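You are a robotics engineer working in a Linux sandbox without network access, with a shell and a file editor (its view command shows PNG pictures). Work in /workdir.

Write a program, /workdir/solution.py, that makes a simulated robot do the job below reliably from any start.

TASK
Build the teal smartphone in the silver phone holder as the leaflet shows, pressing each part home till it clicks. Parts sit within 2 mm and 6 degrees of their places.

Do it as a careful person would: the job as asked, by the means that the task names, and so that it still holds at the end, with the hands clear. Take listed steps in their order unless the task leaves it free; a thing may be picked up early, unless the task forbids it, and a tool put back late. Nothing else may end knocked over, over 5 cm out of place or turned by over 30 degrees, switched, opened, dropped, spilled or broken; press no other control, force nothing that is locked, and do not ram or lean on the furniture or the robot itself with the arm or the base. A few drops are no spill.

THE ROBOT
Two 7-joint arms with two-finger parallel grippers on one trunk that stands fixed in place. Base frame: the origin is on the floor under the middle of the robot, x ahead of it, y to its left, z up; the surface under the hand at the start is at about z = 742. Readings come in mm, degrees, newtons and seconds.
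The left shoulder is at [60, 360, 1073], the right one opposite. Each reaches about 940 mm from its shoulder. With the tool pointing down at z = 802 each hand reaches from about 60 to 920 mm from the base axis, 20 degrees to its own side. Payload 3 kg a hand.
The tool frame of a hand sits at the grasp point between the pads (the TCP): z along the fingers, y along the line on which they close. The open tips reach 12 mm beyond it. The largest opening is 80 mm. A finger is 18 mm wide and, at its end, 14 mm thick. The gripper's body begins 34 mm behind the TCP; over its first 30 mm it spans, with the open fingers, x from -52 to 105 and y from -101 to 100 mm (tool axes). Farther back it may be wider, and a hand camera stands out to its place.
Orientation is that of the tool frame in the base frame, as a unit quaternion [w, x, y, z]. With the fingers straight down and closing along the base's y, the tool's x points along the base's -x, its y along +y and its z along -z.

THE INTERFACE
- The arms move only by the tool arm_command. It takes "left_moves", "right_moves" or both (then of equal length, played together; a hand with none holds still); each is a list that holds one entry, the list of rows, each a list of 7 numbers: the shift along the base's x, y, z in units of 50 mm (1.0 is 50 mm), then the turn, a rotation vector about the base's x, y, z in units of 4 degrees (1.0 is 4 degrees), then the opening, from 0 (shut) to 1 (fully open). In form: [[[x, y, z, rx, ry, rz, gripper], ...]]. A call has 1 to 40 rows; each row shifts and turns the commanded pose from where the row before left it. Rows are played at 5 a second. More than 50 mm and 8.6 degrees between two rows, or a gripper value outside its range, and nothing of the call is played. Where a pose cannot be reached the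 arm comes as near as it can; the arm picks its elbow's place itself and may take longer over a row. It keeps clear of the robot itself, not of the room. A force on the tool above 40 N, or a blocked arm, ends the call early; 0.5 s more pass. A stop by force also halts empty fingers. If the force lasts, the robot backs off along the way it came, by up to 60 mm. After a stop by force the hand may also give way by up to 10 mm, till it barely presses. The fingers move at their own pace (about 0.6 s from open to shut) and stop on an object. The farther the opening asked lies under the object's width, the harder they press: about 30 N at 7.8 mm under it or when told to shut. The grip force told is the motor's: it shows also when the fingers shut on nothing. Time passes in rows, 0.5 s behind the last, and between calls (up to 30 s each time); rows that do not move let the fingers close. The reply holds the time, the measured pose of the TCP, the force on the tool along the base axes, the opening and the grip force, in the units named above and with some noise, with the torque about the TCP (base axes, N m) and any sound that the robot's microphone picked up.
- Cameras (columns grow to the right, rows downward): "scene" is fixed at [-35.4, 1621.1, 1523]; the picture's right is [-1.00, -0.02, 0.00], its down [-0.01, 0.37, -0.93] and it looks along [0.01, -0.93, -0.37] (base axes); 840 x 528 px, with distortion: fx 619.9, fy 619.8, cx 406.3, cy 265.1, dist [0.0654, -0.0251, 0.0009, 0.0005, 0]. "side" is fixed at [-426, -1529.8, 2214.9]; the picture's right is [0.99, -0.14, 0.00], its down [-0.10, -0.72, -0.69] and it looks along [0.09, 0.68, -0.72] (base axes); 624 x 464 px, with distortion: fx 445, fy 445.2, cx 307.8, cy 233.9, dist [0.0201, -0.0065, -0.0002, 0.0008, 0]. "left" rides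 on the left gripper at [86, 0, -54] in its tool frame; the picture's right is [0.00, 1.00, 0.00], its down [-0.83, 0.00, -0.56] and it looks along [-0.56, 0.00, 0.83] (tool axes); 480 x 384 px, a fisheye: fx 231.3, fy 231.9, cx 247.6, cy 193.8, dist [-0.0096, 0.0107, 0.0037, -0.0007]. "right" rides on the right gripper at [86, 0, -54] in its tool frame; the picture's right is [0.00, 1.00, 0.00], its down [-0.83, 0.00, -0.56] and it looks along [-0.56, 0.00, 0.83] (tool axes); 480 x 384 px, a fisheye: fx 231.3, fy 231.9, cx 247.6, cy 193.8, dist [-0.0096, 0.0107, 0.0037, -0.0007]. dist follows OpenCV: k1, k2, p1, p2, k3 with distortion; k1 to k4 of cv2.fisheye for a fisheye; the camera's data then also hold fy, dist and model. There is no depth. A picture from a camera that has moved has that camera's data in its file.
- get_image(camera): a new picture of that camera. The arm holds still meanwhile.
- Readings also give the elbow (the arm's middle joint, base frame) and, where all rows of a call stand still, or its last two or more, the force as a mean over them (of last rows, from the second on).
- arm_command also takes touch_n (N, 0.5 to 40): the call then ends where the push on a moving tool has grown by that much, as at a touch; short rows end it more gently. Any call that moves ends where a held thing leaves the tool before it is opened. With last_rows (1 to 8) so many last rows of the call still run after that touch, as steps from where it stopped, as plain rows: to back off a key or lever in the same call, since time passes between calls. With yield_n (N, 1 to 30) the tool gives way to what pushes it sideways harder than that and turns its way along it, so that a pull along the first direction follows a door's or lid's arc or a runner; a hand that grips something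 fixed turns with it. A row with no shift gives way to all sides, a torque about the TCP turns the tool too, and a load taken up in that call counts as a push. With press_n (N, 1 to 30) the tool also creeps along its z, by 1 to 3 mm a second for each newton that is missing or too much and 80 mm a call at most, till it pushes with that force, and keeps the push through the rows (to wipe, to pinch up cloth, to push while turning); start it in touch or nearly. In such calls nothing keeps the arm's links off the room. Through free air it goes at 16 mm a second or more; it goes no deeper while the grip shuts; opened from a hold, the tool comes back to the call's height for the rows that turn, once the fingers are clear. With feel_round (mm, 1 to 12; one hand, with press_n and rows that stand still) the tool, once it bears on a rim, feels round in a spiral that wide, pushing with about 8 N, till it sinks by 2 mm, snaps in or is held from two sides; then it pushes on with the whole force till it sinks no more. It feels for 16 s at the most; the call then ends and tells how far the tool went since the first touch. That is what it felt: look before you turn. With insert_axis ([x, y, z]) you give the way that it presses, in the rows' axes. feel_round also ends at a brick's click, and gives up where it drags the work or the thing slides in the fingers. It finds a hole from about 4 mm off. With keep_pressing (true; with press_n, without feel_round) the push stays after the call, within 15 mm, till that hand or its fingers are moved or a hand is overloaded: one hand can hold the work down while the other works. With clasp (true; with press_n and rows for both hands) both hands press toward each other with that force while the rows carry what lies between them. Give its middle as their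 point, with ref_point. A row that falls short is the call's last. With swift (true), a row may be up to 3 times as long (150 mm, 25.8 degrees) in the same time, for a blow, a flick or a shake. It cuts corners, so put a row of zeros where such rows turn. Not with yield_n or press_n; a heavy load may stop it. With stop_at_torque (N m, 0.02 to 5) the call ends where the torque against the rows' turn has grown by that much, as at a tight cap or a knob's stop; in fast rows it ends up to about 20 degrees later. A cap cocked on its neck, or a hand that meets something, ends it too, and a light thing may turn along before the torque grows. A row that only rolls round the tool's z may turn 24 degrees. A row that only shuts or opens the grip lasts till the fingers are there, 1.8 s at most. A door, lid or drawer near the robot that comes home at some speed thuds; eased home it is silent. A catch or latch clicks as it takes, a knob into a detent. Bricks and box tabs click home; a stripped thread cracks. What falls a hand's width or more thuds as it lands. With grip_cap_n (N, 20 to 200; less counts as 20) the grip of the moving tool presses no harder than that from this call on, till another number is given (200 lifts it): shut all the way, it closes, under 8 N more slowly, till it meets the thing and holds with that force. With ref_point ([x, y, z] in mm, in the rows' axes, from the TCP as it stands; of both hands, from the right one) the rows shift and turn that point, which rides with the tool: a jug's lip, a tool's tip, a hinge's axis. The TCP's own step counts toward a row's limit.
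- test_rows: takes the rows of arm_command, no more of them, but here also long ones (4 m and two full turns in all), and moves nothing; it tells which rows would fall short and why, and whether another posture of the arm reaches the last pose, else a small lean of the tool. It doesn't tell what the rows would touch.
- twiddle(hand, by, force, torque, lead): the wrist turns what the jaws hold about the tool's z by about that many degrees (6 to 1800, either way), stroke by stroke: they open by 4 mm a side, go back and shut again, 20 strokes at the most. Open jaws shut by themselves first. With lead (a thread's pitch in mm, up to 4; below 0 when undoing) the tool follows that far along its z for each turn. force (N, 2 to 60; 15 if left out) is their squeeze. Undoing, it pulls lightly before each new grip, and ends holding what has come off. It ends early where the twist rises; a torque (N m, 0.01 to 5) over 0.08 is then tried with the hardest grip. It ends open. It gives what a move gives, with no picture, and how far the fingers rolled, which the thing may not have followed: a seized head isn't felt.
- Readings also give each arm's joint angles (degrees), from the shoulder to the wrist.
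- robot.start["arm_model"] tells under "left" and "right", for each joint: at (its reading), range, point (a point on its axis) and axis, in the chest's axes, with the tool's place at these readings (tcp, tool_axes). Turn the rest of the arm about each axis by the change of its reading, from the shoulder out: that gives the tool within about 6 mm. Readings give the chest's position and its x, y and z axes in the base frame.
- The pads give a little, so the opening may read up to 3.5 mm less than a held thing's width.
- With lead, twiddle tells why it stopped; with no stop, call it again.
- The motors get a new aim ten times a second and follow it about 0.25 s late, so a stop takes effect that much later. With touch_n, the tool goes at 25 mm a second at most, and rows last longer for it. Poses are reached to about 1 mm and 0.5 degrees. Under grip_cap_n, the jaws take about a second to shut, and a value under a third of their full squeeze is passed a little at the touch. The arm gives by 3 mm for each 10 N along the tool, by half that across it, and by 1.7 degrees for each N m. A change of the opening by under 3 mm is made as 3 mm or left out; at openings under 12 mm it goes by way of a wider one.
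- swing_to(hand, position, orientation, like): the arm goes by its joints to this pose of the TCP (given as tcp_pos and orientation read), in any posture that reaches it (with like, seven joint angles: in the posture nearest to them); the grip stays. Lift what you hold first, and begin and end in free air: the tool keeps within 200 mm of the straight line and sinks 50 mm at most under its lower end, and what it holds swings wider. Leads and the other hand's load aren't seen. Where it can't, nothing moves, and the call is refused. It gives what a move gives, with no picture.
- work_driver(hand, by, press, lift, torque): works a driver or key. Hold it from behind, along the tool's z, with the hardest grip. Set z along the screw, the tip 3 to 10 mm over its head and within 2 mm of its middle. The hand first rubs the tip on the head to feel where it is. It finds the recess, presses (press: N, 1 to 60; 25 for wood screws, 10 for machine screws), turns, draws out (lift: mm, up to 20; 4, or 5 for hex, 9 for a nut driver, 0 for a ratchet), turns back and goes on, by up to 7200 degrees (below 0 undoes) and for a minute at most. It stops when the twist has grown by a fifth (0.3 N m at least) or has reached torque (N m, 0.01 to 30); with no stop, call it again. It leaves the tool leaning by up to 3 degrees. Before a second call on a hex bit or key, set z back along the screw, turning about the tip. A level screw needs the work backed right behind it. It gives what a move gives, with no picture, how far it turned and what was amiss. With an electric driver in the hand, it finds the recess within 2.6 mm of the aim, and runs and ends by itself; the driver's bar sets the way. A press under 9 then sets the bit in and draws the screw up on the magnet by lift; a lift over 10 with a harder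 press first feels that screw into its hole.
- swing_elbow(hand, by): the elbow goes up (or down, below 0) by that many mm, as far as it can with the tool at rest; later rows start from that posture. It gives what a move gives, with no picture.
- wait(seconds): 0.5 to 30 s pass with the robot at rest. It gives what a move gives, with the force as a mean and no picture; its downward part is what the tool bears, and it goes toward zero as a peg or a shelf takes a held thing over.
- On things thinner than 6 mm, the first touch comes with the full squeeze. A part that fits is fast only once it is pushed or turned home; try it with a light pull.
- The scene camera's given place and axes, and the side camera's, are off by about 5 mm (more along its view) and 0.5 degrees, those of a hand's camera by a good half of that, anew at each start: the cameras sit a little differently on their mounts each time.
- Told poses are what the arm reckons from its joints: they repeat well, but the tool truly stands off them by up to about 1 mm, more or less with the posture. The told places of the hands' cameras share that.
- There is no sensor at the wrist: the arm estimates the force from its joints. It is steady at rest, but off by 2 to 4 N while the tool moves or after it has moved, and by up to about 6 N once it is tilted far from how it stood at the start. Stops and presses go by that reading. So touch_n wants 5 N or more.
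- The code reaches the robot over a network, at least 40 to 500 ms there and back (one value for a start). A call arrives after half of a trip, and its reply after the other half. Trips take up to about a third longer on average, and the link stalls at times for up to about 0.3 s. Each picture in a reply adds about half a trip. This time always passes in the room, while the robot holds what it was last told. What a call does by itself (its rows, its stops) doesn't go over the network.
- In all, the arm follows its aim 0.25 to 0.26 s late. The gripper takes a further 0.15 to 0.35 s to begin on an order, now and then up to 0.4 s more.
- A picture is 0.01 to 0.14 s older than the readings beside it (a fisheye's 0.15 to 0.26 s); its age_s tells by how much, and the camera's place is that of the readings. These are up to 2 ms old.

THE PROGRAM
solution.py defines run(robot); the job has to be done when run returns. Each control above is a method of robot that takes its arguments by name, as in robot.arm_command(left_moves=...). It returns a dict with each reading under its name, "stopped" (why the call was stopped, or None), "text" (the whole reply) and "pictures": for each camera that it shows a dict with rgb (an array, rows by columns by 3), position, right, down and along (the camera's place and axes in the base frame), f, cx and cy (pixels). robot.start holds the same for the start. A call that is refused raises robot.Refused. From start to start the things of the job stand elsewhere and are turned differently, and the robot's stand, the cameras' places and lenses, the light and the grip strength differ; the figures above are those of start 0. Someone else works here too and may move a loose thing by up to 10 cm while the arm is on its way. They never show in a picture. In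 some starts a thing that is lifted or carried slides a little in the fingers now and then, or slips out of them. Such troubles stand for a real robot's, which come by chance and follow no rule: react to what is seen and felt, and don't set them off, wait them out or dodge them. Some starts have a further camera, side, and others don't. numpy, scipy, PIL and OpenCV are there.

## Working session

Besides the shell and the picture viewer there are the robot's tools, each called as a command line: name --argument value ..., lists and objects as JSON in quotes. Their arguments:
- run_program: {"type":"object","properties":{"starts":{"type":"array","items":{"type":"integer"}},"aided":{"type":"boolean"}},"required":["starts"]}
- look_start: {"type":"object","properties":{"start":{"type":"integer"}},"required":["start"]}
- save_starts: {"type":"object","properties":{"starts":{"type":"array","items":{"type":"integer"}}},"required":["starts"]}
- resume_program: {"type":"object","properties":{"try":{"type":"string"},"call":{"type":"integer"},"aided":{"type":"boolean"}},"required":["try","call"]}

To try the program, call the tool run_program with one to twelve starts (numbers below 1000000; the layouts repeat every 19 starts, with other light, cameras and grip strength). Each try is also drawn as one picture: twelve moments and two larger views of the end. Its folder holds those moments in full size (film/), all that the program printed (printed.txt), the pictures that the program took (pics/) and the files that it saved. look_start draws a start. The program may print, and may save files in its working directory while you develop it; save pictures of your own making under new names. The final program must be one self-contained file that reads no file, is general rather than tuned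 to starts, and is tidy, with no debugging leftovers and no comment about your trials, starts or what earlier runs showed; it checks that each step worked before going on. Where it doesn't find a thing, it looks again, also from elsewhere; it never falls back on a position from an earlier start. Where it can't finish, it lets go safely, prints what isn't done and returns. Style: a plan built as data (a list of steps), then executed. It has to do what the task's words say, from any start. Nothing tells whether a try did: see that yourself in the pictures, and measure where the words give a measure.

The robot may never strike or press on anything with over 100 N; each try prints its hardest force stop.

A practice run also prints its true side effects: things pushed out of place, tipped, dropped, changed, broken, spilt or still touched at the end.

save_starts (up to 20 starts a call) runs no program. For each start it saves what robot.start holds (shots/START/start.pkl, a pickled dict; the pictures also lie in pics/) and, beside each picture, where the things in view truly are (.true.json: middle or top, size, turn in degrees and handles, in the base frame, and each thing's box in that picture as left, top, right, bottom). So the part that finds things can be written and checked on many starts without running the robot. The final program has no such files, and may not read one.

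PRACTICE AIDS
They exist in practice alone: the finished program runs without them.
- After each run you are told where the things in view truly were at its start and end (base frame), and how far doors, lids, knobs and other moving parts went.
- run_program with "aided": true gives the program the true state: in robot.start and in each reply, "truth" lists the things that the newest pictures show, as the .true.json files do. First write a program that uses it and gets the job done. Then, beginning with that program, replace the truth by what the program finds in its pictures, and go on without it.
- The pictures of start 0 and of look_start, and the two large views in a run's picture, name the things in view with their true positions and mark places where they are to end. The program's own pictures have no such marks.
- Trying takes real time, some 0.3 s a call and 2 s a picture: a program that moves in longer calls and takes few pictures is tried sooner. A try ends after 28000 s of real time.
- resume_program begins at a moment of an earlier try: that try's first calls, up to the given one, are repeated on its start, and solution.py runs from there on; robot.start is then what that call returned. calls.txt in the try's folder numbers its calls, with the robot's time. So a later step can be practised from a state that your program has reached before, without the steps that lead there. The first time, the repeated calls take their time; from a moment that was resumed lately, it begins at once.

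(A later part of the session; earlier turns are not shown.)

```bash
cd /workdir/dev; wc -l src/*; cat src/a_head* src/b_geom*
```

```text
   20 src/a_head.py
  162 src/b_geom.py
  174 src/c_parts.py
  235 src/d_fit.py
  216 src/e_search.py
  167 src/f_hand.py
  290 src/g_bench.py
  324 src/h_builder.py
 1588 total
"""Builds the teal smartphone in its holder, part by part, as the leaflet shows.

Every thing is described as a few coloured prisms. Its pose comes from drawing that
description into the hand cameras' pictures and fitting it to them. Each part is picked,
laid on its socket, checked there, and pressed with the fingertips till it is heard to snap.

Units are mm, degrees and newtons; poses are 4 x 4 matrices. A hand's pose has its origin
between the fingertips, z up the hand, y along the closing line and x away from its camera.
"""
import contextlib
import copy
import itertools
from collections import Counter, namedtuple
from dataclasses import dataclass, field

import cv2
import numpy as np
from numpy.linalg import inv as inverse
from scipy.optimize import least_squares, linprog
from scipy.spatial.transform import Rotation


# ---------------------------------------------------------------- poses

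def pose(x=0.0, y=0.0, z=0.0, yaw=0.0):
    c, s = np.cos(np.radians(yaw)), np.sin(np.radians(yaw))
    return np.array([[c, -s, 0, x], [s, c, 0, y], [0, 0, 1, z], [0, 0, 0, 1]], float)


def rigid(rotation, position=(0, 0, 0)):
    result = np.eye(4)
    result[:3, :3], result[:3, 3] = rotation, position
    return result


def turn(vector):
    return Rotation.from_rotvec(vector, degrees=True).as_matrix()


def nudged(frame, twist):
    """Shifts a frame and turns it about its own origin, both in its parent's axes."""
    return rigid(turn(twist[3:]) @ frame[:3, :3], frame[:3, 3] + twist[:3])


def twist_between(start, end):
    rotation = Rotation.from_matrix(end[:3, :3] @ start[:3, :3].T)
    return np.r_[end[:3, 3] - start[:3, 3], rotation.as_rotvec(degrees=True)]


def apply(frame, points):
    return np.asarray(points, float) @ frame[:3, :3].T + frame[:3, 3]


def yaw_of(frame):
    return np.degrees(np.arctan2(frame[1, 0] - frame[0, 1], frame[0, 0] + frame[1, 1]))


def tilt_of(frame):
    return np.degrees(np.arccos(np.clip(frame[2, 2], -1, 1)))


def levelled(frame):
    return pose(*frame[:3, 3], yaw_of(frame))


def raised(frame, height):
    return pose(z=height) @ frame


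def at_height(frame, z):
    return raised(frame, z - frame[2, 3])


def apart(one, other):
    """Distance of two frames, seen from above."""
    return float(np.hypot(*(one[:2, 3] - other[:2, 3])))


def wrapped(angle):
    return (angle + 180) % 360 - 180


def grid(xs, ys, zs):
    return np.stack(np.meshgrid(xs, ys, zs, indexing="ij"), axis=-1).reshape(-1, 3).astype(float)


# ---------------------------------------------------------------- shapes

Prism = namedtuple("Prism", "colour outline bottom top hole")


def rect(width, length, x=0.0, y=0.0, radius=0.0):
    """A rectangle's outline, counter-clockwise, with rounded corners."""
    points = []
    for quarter, (sx, sy) in enumerate([(1, 1), (-1, 1), (-1, -1), (1, -1)]):
        for angle in np.radians(90 * quarter + np.linspace(0, 90, min(4, int(radius + 1.5)))):
            points.append([x + sx * (width / 2 - radius) + radius * np.cos(angle),
                           y + sy * (length / 2 - radius) + radius * np.sin(angle)])
    return np.array(points)


def disc(diameter, x=0.0, y=0.0):
    angles = np.linspace(0, 2 * np.pi, 20 if diameter > 7 else 12, endpoint=False)
    return np.c_[x + diameter / 2 * np.cos(angles), y + diameter / 2 * np.sin(angles)]


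def solid(colour, outline, bottom, top, hole=None):
    return Prism(colour, np.asarray(outline, float), bottom, top, hole)


def mark(colour, outline, z, hole=None):
    return solid(colour, outline, z, z, hole)


def subdivided(outline, longest=18.0):
    """Adds points along long edges, which the fisheye bends."""
    ends = np.roll(outline, -1, axis=0)
    return np.concatenate([np.linspace(a, b, int(np.linalg.norm(b - a) / longest) + 1, endpoint=False)
                           for a, b in zip(outline, ends)])


def bounds(outline):
    """Middle and half size of the box round an outline."""
    low, high = outline.min(axis=0), outline.max(axis=0)
    return np.r_[low + high, high - low] / 2


class Shape:
    """Upright prisms, cut into layers that can be painted from the bottom up."""

    def __init__(self, prisms):
        levels = {p.top for p in prisms} | set(np.arange(2.0, 20.0, 2.0))
        self.lids, lid_points, walls, self.wall_faces = [], [], [], []
        for prism in prisms:
            rings = [subdivided(prism.outline)] + ([] if prism.hole is None else [subdivided(prism.hole[::-1])])
            spans = []
            for ring in rings:
                first = sum(map(len, lid_points))
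                spans.append(slice(first, first + len(ring)))
                lid_points.append(np.c_[ring, np.full(len(ring), prism.top)])
            self.lids.append((prism.top, prism.colour, spans))
            cuts = sorted({prism.bottom} | {z for z in levels if prism.bottom < z <= prism.top})
            for ring, (low, high) in itertools.product(rings, zip(cuts, cuts[1:])):
                for a, b in zip(ring, np.roll(ring, -1, axis=0)):
                    facing = round(np.arctan2(a[0] - b[0], b[1] - a[1]) / (np.pi / 2))
                    walls.append([[*a, low], [*b, low], [*b, high], [*a, high]])
                    self.wall_faces.append(((low + high) / 2, prism.colour, facing))
        self.lid_points, self.walls = np.concatenate(lid_points), np.array(walls)
        self.points = np.concatenate([self.lid_points, self.walls[:, 0]])
        self.height = self.points[:, 2].max()
        self.radius = np.linalg.norm(self.points[:, :2], axis=1).max()
        half = bounds(self.points[:, :2])[2:] - 1
        self.underside = grid(*(np.linspace(-h, h, int(h / 1.5) + 2) for h in half), [0])
        self.blocks = np.array([[*bounds(p.outline), p.top, *([0, 0] if p.hole is None else bounds(p.hole)[2:])]
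                                for p in prisms if p.top > p.bottom])

    def strokes(self, project, eye, size):
        """The faces turned to the eye that fall on a canvas: height, order, colour, facing and pixels."""
        along, sight = self.walls[:, 1] - self.walls[:, 0], eye - self.walls[:, :2].mean(axis=1)
        front = np.flatnonzero(along[:, 1] * sight[:, 0] > along[:, 0] * sight[:, 1])
        quads, lids = project(self.walls[front]), project(self.lid_points)
        shown = ((quads.max(axis=1) > 0) & (quads.min(axis=1) < size)).all(axis=1)
        quads, lids = np.round(quads * 16).astype(np.int32), np.round(lids * 16).astype(np.int32)
        distance = np.linalg.norm(sight[:, :2], axis=1)
        for index, quad in zip(front[shown], quads[shown]):
            height, colour, facing = self.wall_faces[index]
            yield height, -distance[index], colour, facing, [quad]
        for order, (height, colour, spans) in enumerate(self.lids):
            yield height, order, colour, None, [lids[span] for span in spans]

    def sideways(self, points):
        """How far each point, in the shape's own axes, lies beside each of its blocks."""
        offset = np.abs(points[:, None, :2] - self.blocks[:, :2])
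        in_hole = np.where(self.blocks[:, 5] > 0, (self.blocks[:, 5:] - offset).min(axis=2), -np.inf)
        return np.maximum((offset - self.blocks[:, 2:4]).max(axis=2), in_hole)

    def tops(self, points):
        return np.where(self.sideways(points) < 0, self.blocks[:, 4], 0).max(axis=1)

    def gaps(self, points):
        """How far the points stay from the shape. Room above it counts double."""
        return np.maximum(self.sideways(points), 2 * (points[:, None, 2] - self.blocks[:, 4])).min(axis=1)
```

```bash
cd /workdir/dev; cat src/f_hand*
```

```text
# ---------------------------------------------------------------- the hands

TOOL = rigid(np.diag([-1.0, 1.0, -1.0]), (0, 0, 12.5))
FULL_OPENING, FINGER_HALF, FINGER_THICKNESS = 80.0, 9.0, 14.0
ARM_REACH, ARM_NEAREST, ARM_EASY, ARM_ACROSS = 775.0, 255.0, 300.0, 270.0
WRIST_MIDDLE, WRIST_RANGE, WRIST_HEIGHT = -45.0, 150.0, 220.0
ROW_SHIFT, ROW_TURN, ROWS_A_CALL = 50.0, 4.0, 40
LONGEST_TURN = 8.0
CONTACT, SAFE_TOUCH = 4.0, 12.0
GIVE = 0.1
MOST_TWIST = 70.0
BODY = np.r_[grid((-20, 20), np.linspace(-101, 101, 9), (46, 110)), grid((-32, 32), (-40, 0, 40), (46,)),
             grid((-106, -72, 53), (-18, 18), (56, 95)), grid((-55, 55), (-55, 55), (140, 200, 260))]


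def finger_points(opening):
    """Points on the underside and the flanks of both fingers, in the hand's axes, for one opening or many."""
    tip = grid(np.linspace(-FINGER_HALF, FINGER_HALF, 7), np.linspace(0, FINGER_THICKNESS, 5), (0,))
    flank = grid((-10, 0, 10), (FINGER_THICKNESS,), (15,)) + np.linspace(0, 1, 3)[:, None, None] * (0, 14, 18)
    one = np.r_[tip, flank.reshape(-1, 3)] + np.multiply.outer(opening, [[0, 0.5, 0]])
    return np.concatenate([one, one * (1, -1, 1)], axis=-2)


class Setback(Exception):
    """A step went wrong in a way that looking again and retrying may mend."""


class DeadEnd(Exception):
    """The job cannot go on."""


class Hand:
    """One arm with its gripper and camera."""

    def __init__(self, robot, name, sounds):
        self.robot, self.name, self.sounds = robot, name, sounds
        self.side = 1 if name == "left" else -1
        self.shoulder = np.array([60.0, self.side * 360.0])
        self.datum, self.correction, self.tint = 0.0, np.eye(4), np.ones(3)
        self.load, self.grip, self.stuck = None, None, False
        self.read(robot.start)
        self.easy_joints = self.joints
        self.aim, self.opening = self.pose, min(self.width, FULL_OPENING)

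    def read(self, reply):
        tool = rigid(Rotation.from_quat(np.roll(reply[f"{self.name}_orientation"], -1)).as_matrix(), reply[f"{self.name}_tcp_pos"])
        self.pose = raised(tool @ inverse(TOOL), -self.datum)
        self.force, self.joints = np.array(reply[f"{self.name}_force"]), list(reply[f"{self.name}_joint angles"])
        self.width, self.squeeze = reply[f"{self.name}_grip_width"], reply[f"{self.name}_finger_force"]
        self.listen(reply)

    def listen(self, reply):
        self.sounds.update((reply.get("heard") or "").replace(",", " ").split())

    def bearing(self, frame):
        x, y = frame[:2, 3] - self.shoulder
        return np.degrees(np.arctan2(y, x))

    def wrist(self, frame):
        """How far the wrist's last joint stands from the middle of its range at that pose."""
        return wrapped(self.side * (yaw_of(frame) - self.bearing(frame)) - WRIST_MIDDLE)

    def heading(self, frame):
        """The pose's yaw, counted the way round that the wrist can go."""
        return self.bearing(frame) + self.side * (self.wrist(frame) + WRIST_MIDDLE)

    def stretch(self, frame):
        return np.linalg.norm(apply(frame, [0, 0, WRIST_HEIGHT])[:2] - self.shoulder)

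    def strain(self, frame):
        """Near 0 for a pose that is easily reached, infinite for one that is not reached."""
        stretch, wrist = self.stretch(frame), abs(self.wrist(frame))
        if not ARM_NEAREST < stretch < ARM_REACH or wrist > WRIST_RANGE or -self.side * frame[1, 3] > ARM_ACROSS:
            return np.inf
        return (stretch / ARM_REACH) ** 12 + (wrist / WRIST_RANGE) ** 4

    def within_reach(self, frame):
        """The frame, shifted towards the shoulder or away from it till the arm gets there at any height."""
        for _ in range(3):
            stretch = self.stretch(frame)
            frame = pose(*(frame[:2, 3] - self.shoulder) * (np.clip(stretch, ARM_EASY, ARM_REACH - 15) / stretch - 1)) @ frame
        return frame

    def posed(self, x, y, z, wrist):
        """The upright pose at a point with the wrist that far from its middle."""
        return pose(x, y, z, self.bearing(pose(x, y)) + self.side * (WRIST_MIDDLE + wrist))

    def line(self, start, end, stride):
        """Poses a row apart on the straight way between two poses."""
        swing = self.heading(end) - self.heading(start)
        swung = nudged(start, np.r_[0, 0, 0, 0, 0, swing])
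        rest = twist_between(swung, end)
        count = int(max(np.linalg.norm(rest[:3]) / stride, np.hypot(swing, np.linalg.norm(rest[3:])) / LONGEST_TURN)) + 1
        return [nudged(nudged(swung, share * rest), np.r_[0, 0, 0, 0, 0, (share - 1) * swing])
                for share in np.arange(1, count + 1) / count]

    def move(self, *waypoints, opening=None, stride=40.0, still=0, resync=0.3, **options):
        """Goes through the waypoints. The arm gives a little, so the aim is kept apart from the measured
        pose; resync is the share of their difference that the next move makes up for."""
        self.opening = self.opening if opening is None else min(opening, FULL_OPENING)
        poses = [self.aim]
        for waypoint in waypoints:
            poses += self.line(poses[-1], waypoint, stride)
        poses += poses[-1:] * still
        units = np.repeat([ROW_SHIFT, ROW_TURN], 3)
        rows = [[*map(float, twist_between(a @ TOOL, b @ TOOL) / units), float(self.opening / FULL_OPENING)]
                for a, b in zip(poses, poses[1:])]
        for first in range(0, len(rows), ROWS_A_CALL):
            reply = self.robot.arm_command(**{f"{self.name}_moves": [rows[first:first + ROWS_A_CALL]]}, **options)
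            self.read(reply)
            if reply["stopped"]:
                self.aim = self.pose
                raise Setback(f"the {self.name} hand was stopped: {reply['stopped']}")
        miss = twist_between(poses[-1], self.pose)
        if resync and (np.linalg.norm(miss[:3]) > 6 or np.linalg.norm(miss[3:]) > 4):
            self.aim, self.stuck = self.pose, True
            raise Setback(f"the {self.name} hand fell short of its aim")
        self.aim = nudged(poses[-1], resync * miss)

    def settle(self, target, within=0.25):
        """Creeps up to a pose in free air, against the joints' friction."""
        for _ in range(5):
            self.move(target, stride=12, resync=0.8)
            miss = twist_between(target, self.pose)
            if np.hypot(*miss[:2]) < within and abs(miss[2]) < 0.4:
                break

    def sink(self, target, force=CONTACT + 1, done=lambda: False):
        """Goes down in small steps till it is at the target, pushes with that force or is done. A load
        bends the arm, so each step also steers the hand back in line. Tells how far above the target it ended."""
        rest, push = self.force, np.zeros(3)
        for _ in range(40):
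            miss = twist_between(self.pose, target)
            if miss[2] > -0.2 or push[2] > force or done():
                break
            step = 0.7 * miss * (1, 1, 0, 1, 1, 0)
            step[:2] += GIVE * push[:2] * (np.linalg.norm(push) > CONTACT)
            step[2] = -2.0 if push[2] > CONTACT else np.clip(miss[2], -1.2, -0.4)
            self.move(nudged(self.aim, step), stride=0.8, resync=0)
            push = self.force - rest
        return self.pose[2, 3] - target[2, 3]

    def set_fingers(self, opening, still=3):
        self.move(opening=opening, still=still, resync=0)

    def holds_something(self):
        return self.width > 2 and self.squeeze > 3

    def cramped(self):
        """Whether the arm has wound itself, move by move, into a posture that hinders it."""
        return self.stuck or abs(self.joints[2]) > MOST_TWIST

    def unwind(self):
        """Brings the arm back to an easy posture. The hand swings about meanwhile, so it must be in free air."""
        tool = raised(self.pose, self.datum) @ TOOL
        orientation = np.roll(Rotation.from_matrix(tool[:3, :3]).as_quat(), 1)
        with contextlib.suppress(self.robot.Refused):
            self.read(self.robot.swing_to(hand=self.name, position=tool[:3, 3].tolist(), orientation=orientation.tolist(),
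                                          like=self.easy_joints))
        self.aim, self.stuck = self.pose, False

    def look(self):
        reply = self.robot.get_image(camera=self.name)
        self.listen(reply)
        return View(reply["pictures"][self.name], self.pose, self.width, self.correction, self.tint)
```

```bash
cd /workdir/dev; cat src/g_bench*
```

```text
# ---------------------------------------------------------------- what lies where

PROUD = 1.2
IN_PLACE = 1.3


class Bench:
    """The holder, the leaflet, the mat's outline, the parts built so far and the things that lie loose."""

    def __init__(self, holder, leaflet):
        self.holder, self.leaflet, self.mat = holder, leaflet, None
        self.built, self.loose = [], []

    def things(self, but=None):
        return [thing for thing in (self.holder, *self.built, *self.loose) if thing is not but]

    def backdrop(self, but=None):
        """The things that others may lie on or be seen against."""
        return [thing for thing in self.things(but) if thing in self.built or not thing.part.small]

    def seat(self, step):
        return next(thing for thing in self.things() if thing.part is step.parent).pose @ step.place

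    def offset(self, step, thing):
        """How far the thing is from the step's seat, its turn included."""
        lever = 0.5 * thing.part.shape.radius * (thing.part.symmetry < 5)
        misses = [twist_between(seat, thing.pose) for seat in thing.part.likes(self.seat(step))]
        return min(np.hypot(np.hypot(*miss[:2]), lever * np.radians(miss[5])) for miss in misses)

    def build(self, step):
        """Notes that the step's part is home."""
        seat = self.seat(step)
        self.loose = [thing for thing in self.loose if thing.part is not step.part or apart(thing.pose, seat) > 5]
        self.built.append(Thing(step.part, seat))

    def inside_mat(self, point):
        return cv2.pointPolygonTest(self.mat, tuple(map(float, point[:2])), True)

    def on_mat(self, thing):
        return self.inside_mat(thing.pose[:3, 3]) > 8

    def lying_on(self, base, but):
        return [thing for thing in self.loose if thing not in (base, but) and thing.pose[2, 3] > base.pose[2, 3] + 1.5
                and base.tops(apply(thing.pose, thing.part.shape.underside)).any()]

    def lacks(self, part):
        """Whether there must be such a part somewhere that is not known."""
        return sum(thing.part is part for thing in self.things()) < STOCK[part]

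    def likeliest(self, part):
        """The loose thing that is known to be that part, or else the one that looks most like it."""
        def odds(thing):
            return 2 * thing.merits[part].merit - thing.merits[thing.part].merit

        sure = [thing for thing in self.loose if thing.part is part and not thing.merits]
        unsure = [thing for thing in self.loose if part in thing.merits and odds(thing) > LEAST_MERIT / 2]
        if sure:
            return min(sure, key=lambda thing: apart(thing.pose, self.holder.pose))
        return max(unsure, key=odds, default=None)

    def chart(self, views, z, pixel):
        return Chart(views, pose(*self.holder.pose[:2, 3] + (30, 0), z), 620, 1000, pixel)

    def seek(self, chart, part):
        """Adds the part where the chart shows it best, on the mat or on other things."""
        known = self.things() if part.small else self.backdrop()
        sightings = [sighting for sighting in chart.sightings(part, known) if self.inside_mat(sighting.pose[:3, 3]) > -30]
        found = [(lying_pose(chart.views, part, sighting.pose, known), sighting) for sighting in sightings[:4 if part.small else 2]]
        found = [Sighting(lying.merit + 3 * sighting.merit, lying.pose) for lying, sighting in found
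                 if lying.merit > 0 or not part.small]
        if found:
            self.loose.append(Thing(part, max(found, key=merit_of).pose))

    def gather(self, views, around=None):
        """Adds the small things that the views show on the mat, everywhere or round one pose, and that are new."""
        views = [view.without([self.leaflet, *self.backdrop()], 3) for view in views]
        chart = self.chart(views, TABLE + 3, 1.5) if around is None else Chart(views, pose(*around[:2, 3], TABLE + 3), 150, 150, 1.5)
        for spot in chart.specks():
            frame = pose(*spot[:2], TABLE)
            known = any(thing.part.small and apart(thing.pose, frame) < 9 for thing in self.loose)
            near = best_views(views, Thing(MAIN_CAMERA, frame))
            if near and not known and self.inside_mat(spot) > -25 and self.leaflet.gaps(spot[None])[0] > 0:
                thing = identify(near, frame)
                if thing.merits[thing.part].merit > LEAST_MERIT:
                    self.loose.append(thing)

    def sight_phone(self, views, loose):
        """Refits the holder with the phone in it, and then the phone, which has a little play there."""
        views = [view.without([loose], 2) for view in views]
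        group = [self.holder, *self.built]
        self.holder, *self.built = carried(group, fit(views, group, (2, 2, FIXED, FIXED, FIXED, 1), softens=(1.5, 0.0)).pose)
        if self.built:
            found = fit(views, self.built, (0.4, 0.4, FIXED, FIXED, FIXED, 0.3), [self.holder], (0.0,), raised(self.holder.pose, PAD_TOP))
            self.built = carried(self.built, found.pose)

    def measure(self, views, thing):
        """Settles what a loose thing is and how it lies, from two close views. Tells whether it is there at all."""
        if self.holder.gaps(thing.pose[None, :3, 3] * (1, 1, 0))[0] < 0:
            self.sight_phone(views, thing)
        others = self.backdrop(thing)
        if thing.merits:
            found = identify([view.without([self.leaflet, *others], 3) for view in views], thing.pose)
            thing.part, thing.pose, thing.merits = found.part, found.pose, {}
        part = thing.part
        tilt = FIXED if part.small or tilt_of(thing.pose) < 1 else 4
        turns = (0, 90) if part.small and part.symmetry == 2 else (0,)
        fits = [fit(views, [Thing(part, thing.pose @ pose(yaw=yaw))], (4, 4, 1.5, tilt, tilt, 8), others) for yaw in turns]
        focus = np.concatenate([surroundings(part, found.pose) for found in fits])
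        merit, thing.pose = max((judged(views, [Thing(part, found.pose)], others, focus) for found in fits), key=merit_of)
        if merit < max(LEAST_MERIT, judged(views, others, (), focus).merit + LEAST_GAIN) or buried(part, thing.pose, others):
            self.loose.remove(thing)
        elif part.small:
            thing.pose = at_height(thing.pose, TABLE) if thing.pose[2, 3] < TABLE + 2.5 else thing.pose
            self.loose = [one for one in self.loose if one is thing or not one.part.small or apart(one.pose, thing.pose) > 5]
        self.gather(views, thing.pose)
        return thing in self.loose


# ---------------------------------------------------------------- where the hands go

HOVER, CLOSE_SURVEY, SURVEY, OVERVIEW = TABLE + 45, TABLE + 100, TABLE + 145, TABLE + 310
BODY_ROOM, PICK_ROOM, SEAT_ROOM = 25.0, 2.5, 1.6
RELEASE, NARROWEST = 3.5, 12.5
SHIFTS = (0, -1, 1, -2, 2, -3.2, 3.2, -4.5, 4.5)
LEANS, LOWEST_TIP = (-8, 8, -16, 16, -24, 24), 0.4

# The hold is the hand's pose in the part's axes, the width that of the part between the fingers, and the
# play how much narrower it may get by turning between them. The landing is how it will be turned on its seat.
Grip = namedtuple("Grip", "cost hold width play opening landing", defaults=(None, None))


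def cost_of(grip):
    return grip.cost if grip else np.inf


def clearance(frames, points, things):
    """For each pose of a hand, how far its points stay from the things and the table."""
    frames = np.asarray(frames)
    placed = (points @ frames[:, :3, :3].transpose(0, 2, 1) + frames[:, None, :3, 3]).reshape(-1, 3)
    gaps = 2 * (placed[:, 2] - TABLE) + PICK_ROOM
    for thing in things:
        shape, local = thing.part.shape, apply(inverse(thing.pose), placed)
        near = (np.hypot(local[:, 0], local[:, 1]) < shape.radius + BODY_ROOM) & (local[:, 2] < shape.height + BODY_ROOM)
        gaps[near] = np.minimum(gaps[near], shape.gaps(local[near]))
    return gaps.reshape(len(frames), -1).min(axis=1)


def finger_ends(thing, grip):
    """The corners of the open fingers' ends when they are about to take the thing."""
    reach = grip.width / 2 + 4 + FINGER_THICKNESS
    return apply(thing.pose @ grip.hold, grid((-FINGER_HALF, FINGER_HALF), (-reach, reach), [0]))


def holds(part, yaws, shifts, tips, leans=(0,)):
    """The ways to hold a part. A leaning hand holds it near the fingertips' lower edge."""
    handle, grips = part.handle, []
    for yaw, shift, tip, lean in itertools.product(yaws, shifts, tips, leans):
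        edge = np.sign(lean) * FINGER_HALF
        hold = pose(handle.x, handle.y, tip, yaw) @ pose(x=shift + edge / 3) @ rigid(turn([0, lean, 0])) @ pose(x=-edge)
        across = np.abs(hold[:2, 1])
        width = handle.width if part.symmetry > 4 else float(across @ (handle.width, handle.length))
        play = width - (handle.width, handle.length)[across.argmax()]
        grips.append(Grip(0.12 * abs(shift) + 0.5 * (tip - tips[0]) + 0.15 * abs(lean) + 0.5 * play, hold, width, play))
    return grips


class Planner:
    """Chooses poses and ways for the hands that keep clear of the things on the bench."""

    def __init__(self, bench):
        self.bench = bench

    def room(self, frames):
        return clearance([at_height(frame, max(frame[2, 3], HOVER)) for frame in frames], BODY, [self.bench.leaflet]).min()

    def drawn_back(self, frame, distance):
        return pose(*-distance * levelled(self.bench.leaflet.pose)[:2, 0]) @ frame

    def way(self, hand, target):
        """Waypoints to above a target: up and across, as far in front of the leaflet as need be."""
        height = max(hand.aim[2, 3], target[2, 3], HOVER)
        up, over = (hand.within_reach(at_height(frame, height)) for frame in (hand.aim, target))
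        least = min(BODY_ROOM, self.room([up, over]) - 2)
        for back in range(0, 280, 40):
            way = [up, *(hand.within_reach(self.drawn_back(frame, back)) for frame in (up, over)), over]
            if self.room([frame for start, end in zip(way, way[1:]) for frame in hand.line(start, end, 20)]) > least:
                break
        return [*way, at_height(target, max(target[2, 3], HOVER))]

    def station(self, hand, frame):
        """The frame, brought within easy reach and drawn back from the leaflet as far as the hand needs."""
        frame = hand.within_reach(frame)
        while self.room([frame]) < BODY_ROOM:
            frame = self.drawn_back(frame, 5)
        return frame

    def close_stations(self, hand, thing):
        """Two poses above a thing, a quarter turn apart."""
        x, y, z = thing.pose[:3, 3]
        stations = [self.station(hand, hand.posed(x, y, max(HOVER, z + 35), wrist)) for wrist in range(-120, 121, 30)]
        return min([*zip(stations, stations[3:]), *zip(stations[3:], stations)],
                   key=lambda pair: sum(apart(one, thing.pose) for one in pair) + 0.05 * abs(hand.wrist(pair[0]) - hand.wrist(hand.aim)))

    def hindrance(self, hand, frames, openings, things, wanted):
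        """What speaks against each pose: strain, and too little room for the gripper's body or, at each of
        the openings, for its fingers."""
        things = [self.bench.leaflet, *things]
        fingers = np.min([clearance(frames, finger_points(opening), things) for opening in openings], axis=0)
        body = clearance(frames, BODY, things)
        cost = 2 * np.maximum(wanted - fingers, 0) + 0.1 * np.maximum(BODY_ROOM - body, 0) + [hand.strain(frame) for frame in frames]
        return np.where((fingers > 0.1) & (body > 0), cost, np.inf)

    def taking(self, hand, thing, grips):
        """The grips with the opening for taking the thing where it lies, and with the cost of that added."""
        def fumbled(grip):
            return any(abs(grip.hold[:3, 1] @ hold[:3, 1]) > 0.98 and apart(grip.hold, hold) < 2 for hold in thing.fumbles)

        frames, widths = thing.pose @ np.array([grip.hold for grip in grips]), np.array([grip.width for grip in grips])
        openings = np.maximum(widths + [[8], [4]], NARROWEST)
        costs = np.array([self.hindrance(hand, frames, (widths, opening), self.bench.things(thing), PICK_ROOM) + penalty
                          for penalty, opening in enumerate(openings)])
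        return [grip._replace(cost=grip.cost + cost.min(), opening=opening[cost.argmin()])
                for grip, cost, opening in zip(grips, costs.T, openings.T) if np.isfinite(cost.min()) and not fumbled(grip)]

    def seating_grip(self, hand, thing, step):
        """The best grip with which the hand can both take the thing and lay it well on its seat, or None."""
        part, turns = thing.part, np.array(thing.part.likes(np.eye(4)))
        tips = np.arange(part.handle.low, max(part.handle.top - 2, part.handle.low + 0.1), 0.8)
        seats, grips = raised(self.bench.seat(step), PROUD * step.snaps) @ turns, []
        for grip in holds(part, part.handle.yaws, SHIFTS, tips):
            openings = grip.width, max(grip.width + RELEASE, NARROWEST)
            costs = self.hindrance(hand, seats @ grip.hold, openings, self.bench.things(thing), SEAT_ROOM)
            grips += [grip._replace(cost=grip.cost + costs.min(), hold=like @ grip.hold, landing=turns[costs.argmin()] @ inverse(like))
                      for like in turns]
        good = [grip for grip in grips if grip.cost < min(map(cost_of, grips)) + 1.5]
        return min(self.taking(hand, thing, good), key=cost_of, default=None) if good else None

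    def any_grip(self, hand, thing):
        """The best grip for just moving the thing elsewhere, or None."""
        part, handle = thing.part, thing.part.handle
        shifts = np.linspace(-1, 1, 5) * max(6, 0.35 * handle.length)
        tips, yaws = np.arange(LOWEST_TIP if part.small else handle.low, handle.top - 1.4, 1.3), range(0, 360, 15)
        if not part.small:
            grips = [grip for grip in holds(part, yaws[::6], shifts, tips, (0, -8, 8)) if grip.width < FULL_OPENING - 8]
        elif thing.pose[2, 3] > TABLE:
            grips = holds(part, yaws, shifts, tips, (0, *LEANS))
        elif self.bench.on_mat(thing):
            grips = holds(part, yaws, shifts, [handle.low]) + holds(part, yaws, shifts, [LOWEST_TIP], LEANS)
        else:
            grips = [grip._replace(cost=grip.cost + 0.3 * max(-2, *map(self.bench.inside_mat, finger_ends(thing, grip))))
                     for grip in holds(part, yaws, shifts, [LOWEST_TIP])]
        return min(self.taking(hand, thing, grips), key=cost_of, default=None)

    def free_spot(self, hands, hand):
        """A pose for the hand on bare mat nearby, where any hand can grip its load again from any side."""
        hold = hand.grip.hold
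        points = np.r_[finger_points(hand.width + 20), np.c_[disc(50), np.zeros(20)],
                       apply(inverse(hold), hand.load.part.shape.underside[::3])]
        spots = grid(np.arange(-200, 200, 20), np.arange(-400, 400, 20), [0]) + (*self.bench.holder.pose[:2, 3], TABLE)
        spots = [pose(*spot) for spot in spots if abs(spot[1]) < ARM_ACROSS - 30]
        spots = [spot for spot in spots if all(one.stretch(spot) < ARM_REACH - 50 for one in hands)]
        spots = [spot for spot in spots if self.room([spot @ pose(yaw=yaw) for yaw in range(0, 360, 45)]) > BODY_ROOM]
        lean = inverse(levelled(hold)) @ hold
        for room in (20, 8):
            for spot, wrist in itertools.product(sorted(spots, key=lambda spot: apart(spot, hand.pose)), (45, -45, 0, 90)):
                frame = hand.posed(*spot[:2, 3], TABLE + hold[2, 3], wrist) @ lean
                flat = apply(frame, points) * (1, 1, 0) + (0, 0, TABLE)
                if (min(map(self.bench.inside_mat, flat[::5])) > room and np.isfinite(hand.strain(frame))
                        and all(thing.gaps(flat).min() > room for thing in self.bench.things(hand.load))):
                    return frame
        raise Setback("the mat has no free spot")

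    def press_pose(self, hand, step, thing):
        """The hand's pose with its fingertips on the part when that is home, and their opening."""
        handle, seat = step.part.handle, self.bench.seat(step)
        top = seat @ pose(handle.x, handle.y, handle.top)
        if step.brace:
            span = step.place[1, 3] - step.brace[1]
            options, opening = [(0, 0, -span / 2, yaw) for yaw in (0, 180)], span - FINGER_THICKNESS
        else:
            shifts = itertools.product(np.arange(-4.5, 5, 1.5), np.arange(-9, 10, 1.5), (0, 90, 180, 270))
            options, opening = [(0.1 * abs(x) + 0.07 * abs(y), *apply(pose(yaw=yaw), [x, y, 0])[:2], yaw) for x, y, yaw in shifts], 0
        frames = [top @ pose(x, y, 0, yaw) for _, x, y, yaw in options]
        things = [Thing(step.part, raised(seat, -1)), *self.bench.things(thing)]
        costs = self.hindrance(hand, [raised(frame, 0.2) for frame in frames], (opening,), things, SEAT_ROOM) + [one[0] for one in options]
        if not np.isfinite(costs.min()):
            raise Setback("there is no room to press it")
        return frames[costs.argmin()], opening
```

```bash
cd /workdir/dev; cat src/h_builder*
```

```text
# ---------------------------------------------------------------- doing the job

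ROUNDS_A_STEP = 14
LIGHT_PRESS, FIRM_PRESS = 8.0, 29.0
SOFT_SQUEEZE = 4.5
SLIDE_PIXELS = 2


class Builder:
    """Carries out the plan's steps with whichever hand suits, one hand at a time."""

    def __init__(self, robot):
        self.sounds = Counter()
        self.hands = [Hand(robot, name, self.sounds) for name in ("left", "right")]
        self.bench, self.planner, self.hand = None, None, None

    # Moving

    def use(self, hand):
        if hand is not self.hand:
            self.park()
        self.hand = hand

    def park(self):
        if self.hand:
            self.travel(pose(380, self.hand.side * 580, SURVEY + 80))
            if self.hand.cramped():
                self.hand.unwind()
        self.hand = None

    def travel(self, target, opening=None):
        hand = self.hand
        hand.move(*self.planner.way(hand, target), opening=opening, stride=20 if hand.load else 40, still=2)
        if target[2, 3] < HOVER:
            hand.move(target, stride=10, touch_n=SAFE_TOUCH)

    def rise(self):
        self.hand.move(at_height(self.hand.aim, max(HOVER, self.hand.pose[2, 3])), stride=12)

    def look_from(self, station):
        self.travel(self.planner.station(self.hand, station), FULL_OPENING)
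        return self.hand.look()

    # Getting to know the bench

    def overview(self):
        """Finds the holder and the leaflet from high up."""
        views = []
        for hand in self.hands:
            hand.move(at_height(hand.aim, max(OVERVIEW, hand.aim[2, 3])), opening=FULL_OPENING)
        for stations in (((450, 200), (620, 200)), ((540, 320), (680, 320), (540, 150))):
            for hand in self.hands:
                own = []
                for x, y in stations:
                    hand.move(pose(x, hand.side * y, OVERVIEW), still=2)
                    own.append(hand.look())
                tint = mat_tint(own)
                hand.tint = hand.tint * tint
                for view in own:
                    view.rgb *= tint
                views += own
            holder = find_holder(views)
            if holder.merit > LEAST_MERIT:
                holder = Thing(HOLDER, holder.pose)
                return Bench(holder, Thing(LEAFLET, find_leaflet(views, holder).pose))
        raise Setback("the holder was not found")

    def calibrate_camera(self):
        """Looks at the holder from all sides to learn how the hand's camera truly sits."""
        hand, (x, y) = self.hand, self.bench.holder.pose[:2, 3]
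        stations = ((130, 135), (85, 135), (85, 55), (85, -35), (85, -125), (130, -125))
        views = [self.look_from(hand.posed(x, y, TABLE + height, wrist)) for height, wrist in stations]
        correction, self.bench.holder.pose = calibrate(views, self.bench.holder)
        hand.correction = hand.correction @ correction

    def calibrate_height(self):
        """Learns at which of its readings the fingertips meet the holder's pad."""
        pad = raised(self.bench.holder.pose, PAD_TOP)
        pad = min((pad @ pose(yaw=yaw) for yaw in (0, 180)), key=self.hand.strain)
        self.travel(raised(pad, 8), 0)
        height = self.hand.sink(raised(pad, -6)) - 6
        self.rise()
        self.hand.datum += np.clip(height, -2, 2)

    def survey(self, spots, height):
        """Views of the table from above those spots, each taken by the nearer hand."""
        views = []
        for hand in sorted(self.hands, key=lambda one: one is not self.hand):
            for spot in spots:
                if hand is min(self.hands, key=lambda one: one.stretch(pose(*spot))):
                    self.use(hand)
                    views.append(self.look_from(pose(*spot, height)).without([self.bench.leaflet], 4))
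        return views

    def survey_all(self, shift=(0, 0)):
        rows = [[(x, y) for x in (-130, 20, 160)[::(-1) ** row]] for row, y in enumerate(range(-360, 361, 180))]
        return self.survey(self.bench.holder.pose[:2, 3] + shift + np.concatenate(rows), SURVEY)

    def prepare(self):
        self.bench = self.overview()
        self.planner = Planner(self.bench)
        for self.hand in self.hands:
            self.park()
        for hand in self.hands:
            self.use(hand)
            self.calibrate_camera()
            self.calibrate_height()
        chart = self.bench.chart(self.survey_all(), TABLE + 9, 2.5)
        self.bench.mat = chart.mat()
        for part in LARGE_PARTS:
            self.bench.seek(chart, part)
        self.bench.gather(chart.views)

    # Finding a part

    def examine(self, thing, step=None):
        """Looks at a loose thing from close by, with the hand that can best bring it to the step's seat,
        or else with the nearer one. Tells whether it is there."""
        def effort(hand):
            grip = self.planner.seating_grip(hand, thing, step) if step else None
            return cost_of(grip) - 1.5 * (hand is self.hand), hand.stretch(thing.pose)

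        self.use(min(self.hands, key=effort))
        return self.bench.measure([self.look_from(station) for station in self.planner.close_stations(self.hand, thing)], thing)

    def search_round(self, part, frame):
        """Looks for a part in the neighbourhood of a frame, on the mat and on other things."""
        views = self.survey(frame[:2, 3] + [(-10, -60), (100, -60), (100, 60), (-10, 60)], CLOSE_SURVEY)
        if part.small:
            self.bench.gather(views)
        if self.bench.lacks(part):
            chart = Chart(views, pose(*frame[:2, 3], TABLE + 20), 260, 260, 1.0) if part.small else self.bench.chart(views, TABLE + 9, 2.5)
            self.bench.seek(chart, part)

    def search_all(self, part, shift):
        """Looks for a part on the whole mat and on the phone."""
        views = self.survey_all(shift)
        if part.small:
            self.bench.gather(views)
        if part.small and self.bench.lacks(part):
            self.search_round(part, pose(*shift / 2) @ self.bench.holder.pose)
        if self.bench.lacks(part):
            self.bench.seek(self.bench.chart(views, *((TABLE + 3, 1.5) if part.small else (TABLE + 9, 2.5))), part)

    def locate(self, step):
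        """The step's part as it lies now, measured from close by."""
        shifts = [np.array([-45, -70]), np.array([45, 70])]
        for attempt in range(14):
            thing = self.bench.likeliest(step.part)
            if thing is None and not shifts:
                break
            if thing is None:
                self.search_all(step.part, shifts.pop())
            elif self.examine(thing, step if thing.part is step.part else None):
                if thing.part is step.part:
                    return thing
            elif attempt < 3 and self.bench.lacks(step.part):
                self.search_round(step.part, thing.pose)
        raise DeadEnd(f"the {step.part.name} was not found")

    # Handling a part

    def grasp(self, thing, grip):
        """Takes a thing. The fingers meet it softly, since a hard first touch flicks low parts away, and they
        feel for the table first where they have to go nearly down to it."""
        hand, target = self.hand, thing.pose @ grip.hold
        thing.fumbles.append(grip.hold)
        above = raised(target, thing.part.handle.top - grip.hold[2, 3] + 2.5)
        self.travel(raised(above, 3), grip.opening)
        hand.settle(above)
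        tips = apply(target, finger_points(grip.opening))[:, 2].min() - TABLE
        if tips < 1 and thing.pose[2, 3] == TABLE:
            target = raised(target, min(hand.sink(raised(target, -tips - 4)) - 4, 1.2))
            hand.move(raised(hand.aim, 3), resync=0)
        if hand.sink(target) > 1:
            raise Setback("a finger landed on something")
        hand.set_fingers(max(grip.width - grip.play - SOFT_SQUEEZE, 0))
        if not thing.part.small:
            hand.set_fingers(0)
        if not hand.holds_something() or not -3.5 - grip.play < hand.width - grip.width < 0.8:
            hand.set_fingers(grip.opening)
            raise Setback("the fingers did not close on it squarely")
        hand.load, hand.grip, thing.fumbles = thing, grip, []

    def release(self, target):
        """Lowers the load till the hand is at the target or meets something, and lets go."""
        hand = self.hand
        try:
            hand.sink(target)
        finally:
            hand.load.pose = hand.pose @ inverse(hand.grip.hold)
            hand.load = None
            hand.set_fingers(max(hand.grip.width + RELEASE, NARROWEST))
        self.rise()

    def put_down(self):
        hand, thing = self.hand, self.hand.load
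        spot = self.planner.free_spot(self.hands, hand)
        self.travel(raised(spot, 8))
        self.release(raised(spot, -4))
        thing.pose = at_height(levelled(thing.pose), TABLE)

    def set_aside(self, thing):
        grip = self.planner.any_grip(self.hand, thing)
        if grip is None:
            thing.fumbles.clear()
            raise Setback(f"there is no way to grip the {thing.part.name}")
        self.grasp(thing, grip)
        self.rise()
        self.put_down()

    def lay(self, step):
        """Carries the load to its seat, unless it slides in the fingers on the way, and lets go of it there."""
        def held():
            return Thing(step.part, hand.pose @ inverse(hand.grip.hold))

        def target():
            return raised(self.bench.seat(step), PROUD * step.snaps) @ hand.grip.landing @ hand.grip.hold @ pose(y=-aside)

        hand = self.hand
        before, taken = hand.look(), held()
        seen = fit([before], [taken], (1.5, 1.5, FIXED, FIXED, FIXED, FIXED), self.bench.backdrop(hand.load), (1.0, 0.0)).pose
        aside = 0.7 * np.clip((seen - taken.pose)[:3, 3] @ hand.pose[:3, 1], -1.2, 1.2)
        self.rise()
        beside = [at_height(target(), HOVER) @ pose(y=side * 60 * (not step.part.small)) for side in (-1, 1)]
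        self.travel(self.planner.station(hand, min(beside, key=hand.stretch)))
        after = hand.look()
        if slide(before, after, Thing(step.part, seen)) > SLIDE_PIXELS:
            raise Setback("it slid in the fingers")
        self.bench.sight_phone([after], held())
        self.travel(raised(target(), 9))
        hand.settle(raised(target(), 5), 0.15)
        self.release(target())

    def snaps(self):
        return self.sounds["snap"] - self.sounds["pop"]

    def press(self, step, thing):
        """Presses the part down on its seat. Tells whether it went home."""
        hand, before = self.hand, self.snaps()
        target, opening = self.planner.press_pose(hand, step, thing)
        self.travel(raised(target, 7), opening)
        hand.settle(raised(target, 3.5), 0.5)
        height = hand.sink(raised(target, -3), FIRM_PRESS if step.snaps else LIGHT_PRESS, lambda: self.snaps() > before) - 3
        self.rise()
        return self.snaps() > before if step.snaps else height < 1

    def free_hand(self):
        """After a setback: puts down what the hand still holds, or looks for what it has lost."""
        hand, load = self.hand, self.hand and self.hand.load
        if load:
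            hand.move(still=8, resync=0)
            hand.load = load if hand.holds_something() else None
        if hand and hand.pose[2, 3] < HOVER - 2:
            self.rise()
        if load and hand.load:
            self.put_down()
        elif load:
            self.bench.loose.remove(load)
            self.search_round(load.part, hand.pose)
        if self.hand and self.hand.cramped():
            self.park()

    def advance(self, step, may_press):
        """Does the next thing that the step needs. Tells whether the part is home, or None if it was only moved."""
        bench, thing = self.bench, self.locate(step)
        if may_press and bench.offset(step, thing) < IN_PLACE:
            return self.press(step, thing)
        obstacles = bench.lying_on(thing, None) + bench.lying_on(bench.holder, thing)
        if obstacles:
            if self.examine(obstacles[0]):
                self.set_aside(obstacles[0])
            return None
        lies_flat = tilt_of(thing.pose) < 4 and bench.on_mat(thing)
        grip = self.planner.seating_grip(self.hand, thing, step) if lies_flat else None
        if grip is None:
            self.set_aside(thing)
        else:
            self.grasp(thing, grip)
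            self.lay(step)
        return None

    def do(self, step):
        before, home = self.snaps(), None
        for _ in range(ROUNDS_A_STEP):
            try:
                self.free_hand()
                home = self.advance(step, may_press=home is None)
            except Setback as setback:
                print(f"{step.part.name}: {setback}; trying again")
            if home or self.snaps() > before:
                self.bench.build(step)
                return
        raise DeadEnd(f"the {step.part.name} did not go home")

    def finish(self):
        self.free_hand()
        self.park()


def insist(action, tries=3):
    for _ in range(tries):
        try:
            return action()
        except Setback as setback:
            print(f"{setback}; trying again")
    raise DeadEnd(f"could not {action.__name__}")


def run(robot):
    builder, steps = Builder(robot), build_plan()
    try:
        try:
            insist(builder.prepare)
            while steps:
                builder.do(steps[0])
                steps.pop(0)
        finally:
            insist(builder.finish)
    except (DeadEnd, robot.Refused) as trouble:
        print(f"Giving up: {trouble}")
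    print("Not fitted: " + ", ".join(step.part.name for step in steps) if steps else "The phone is built.")
```

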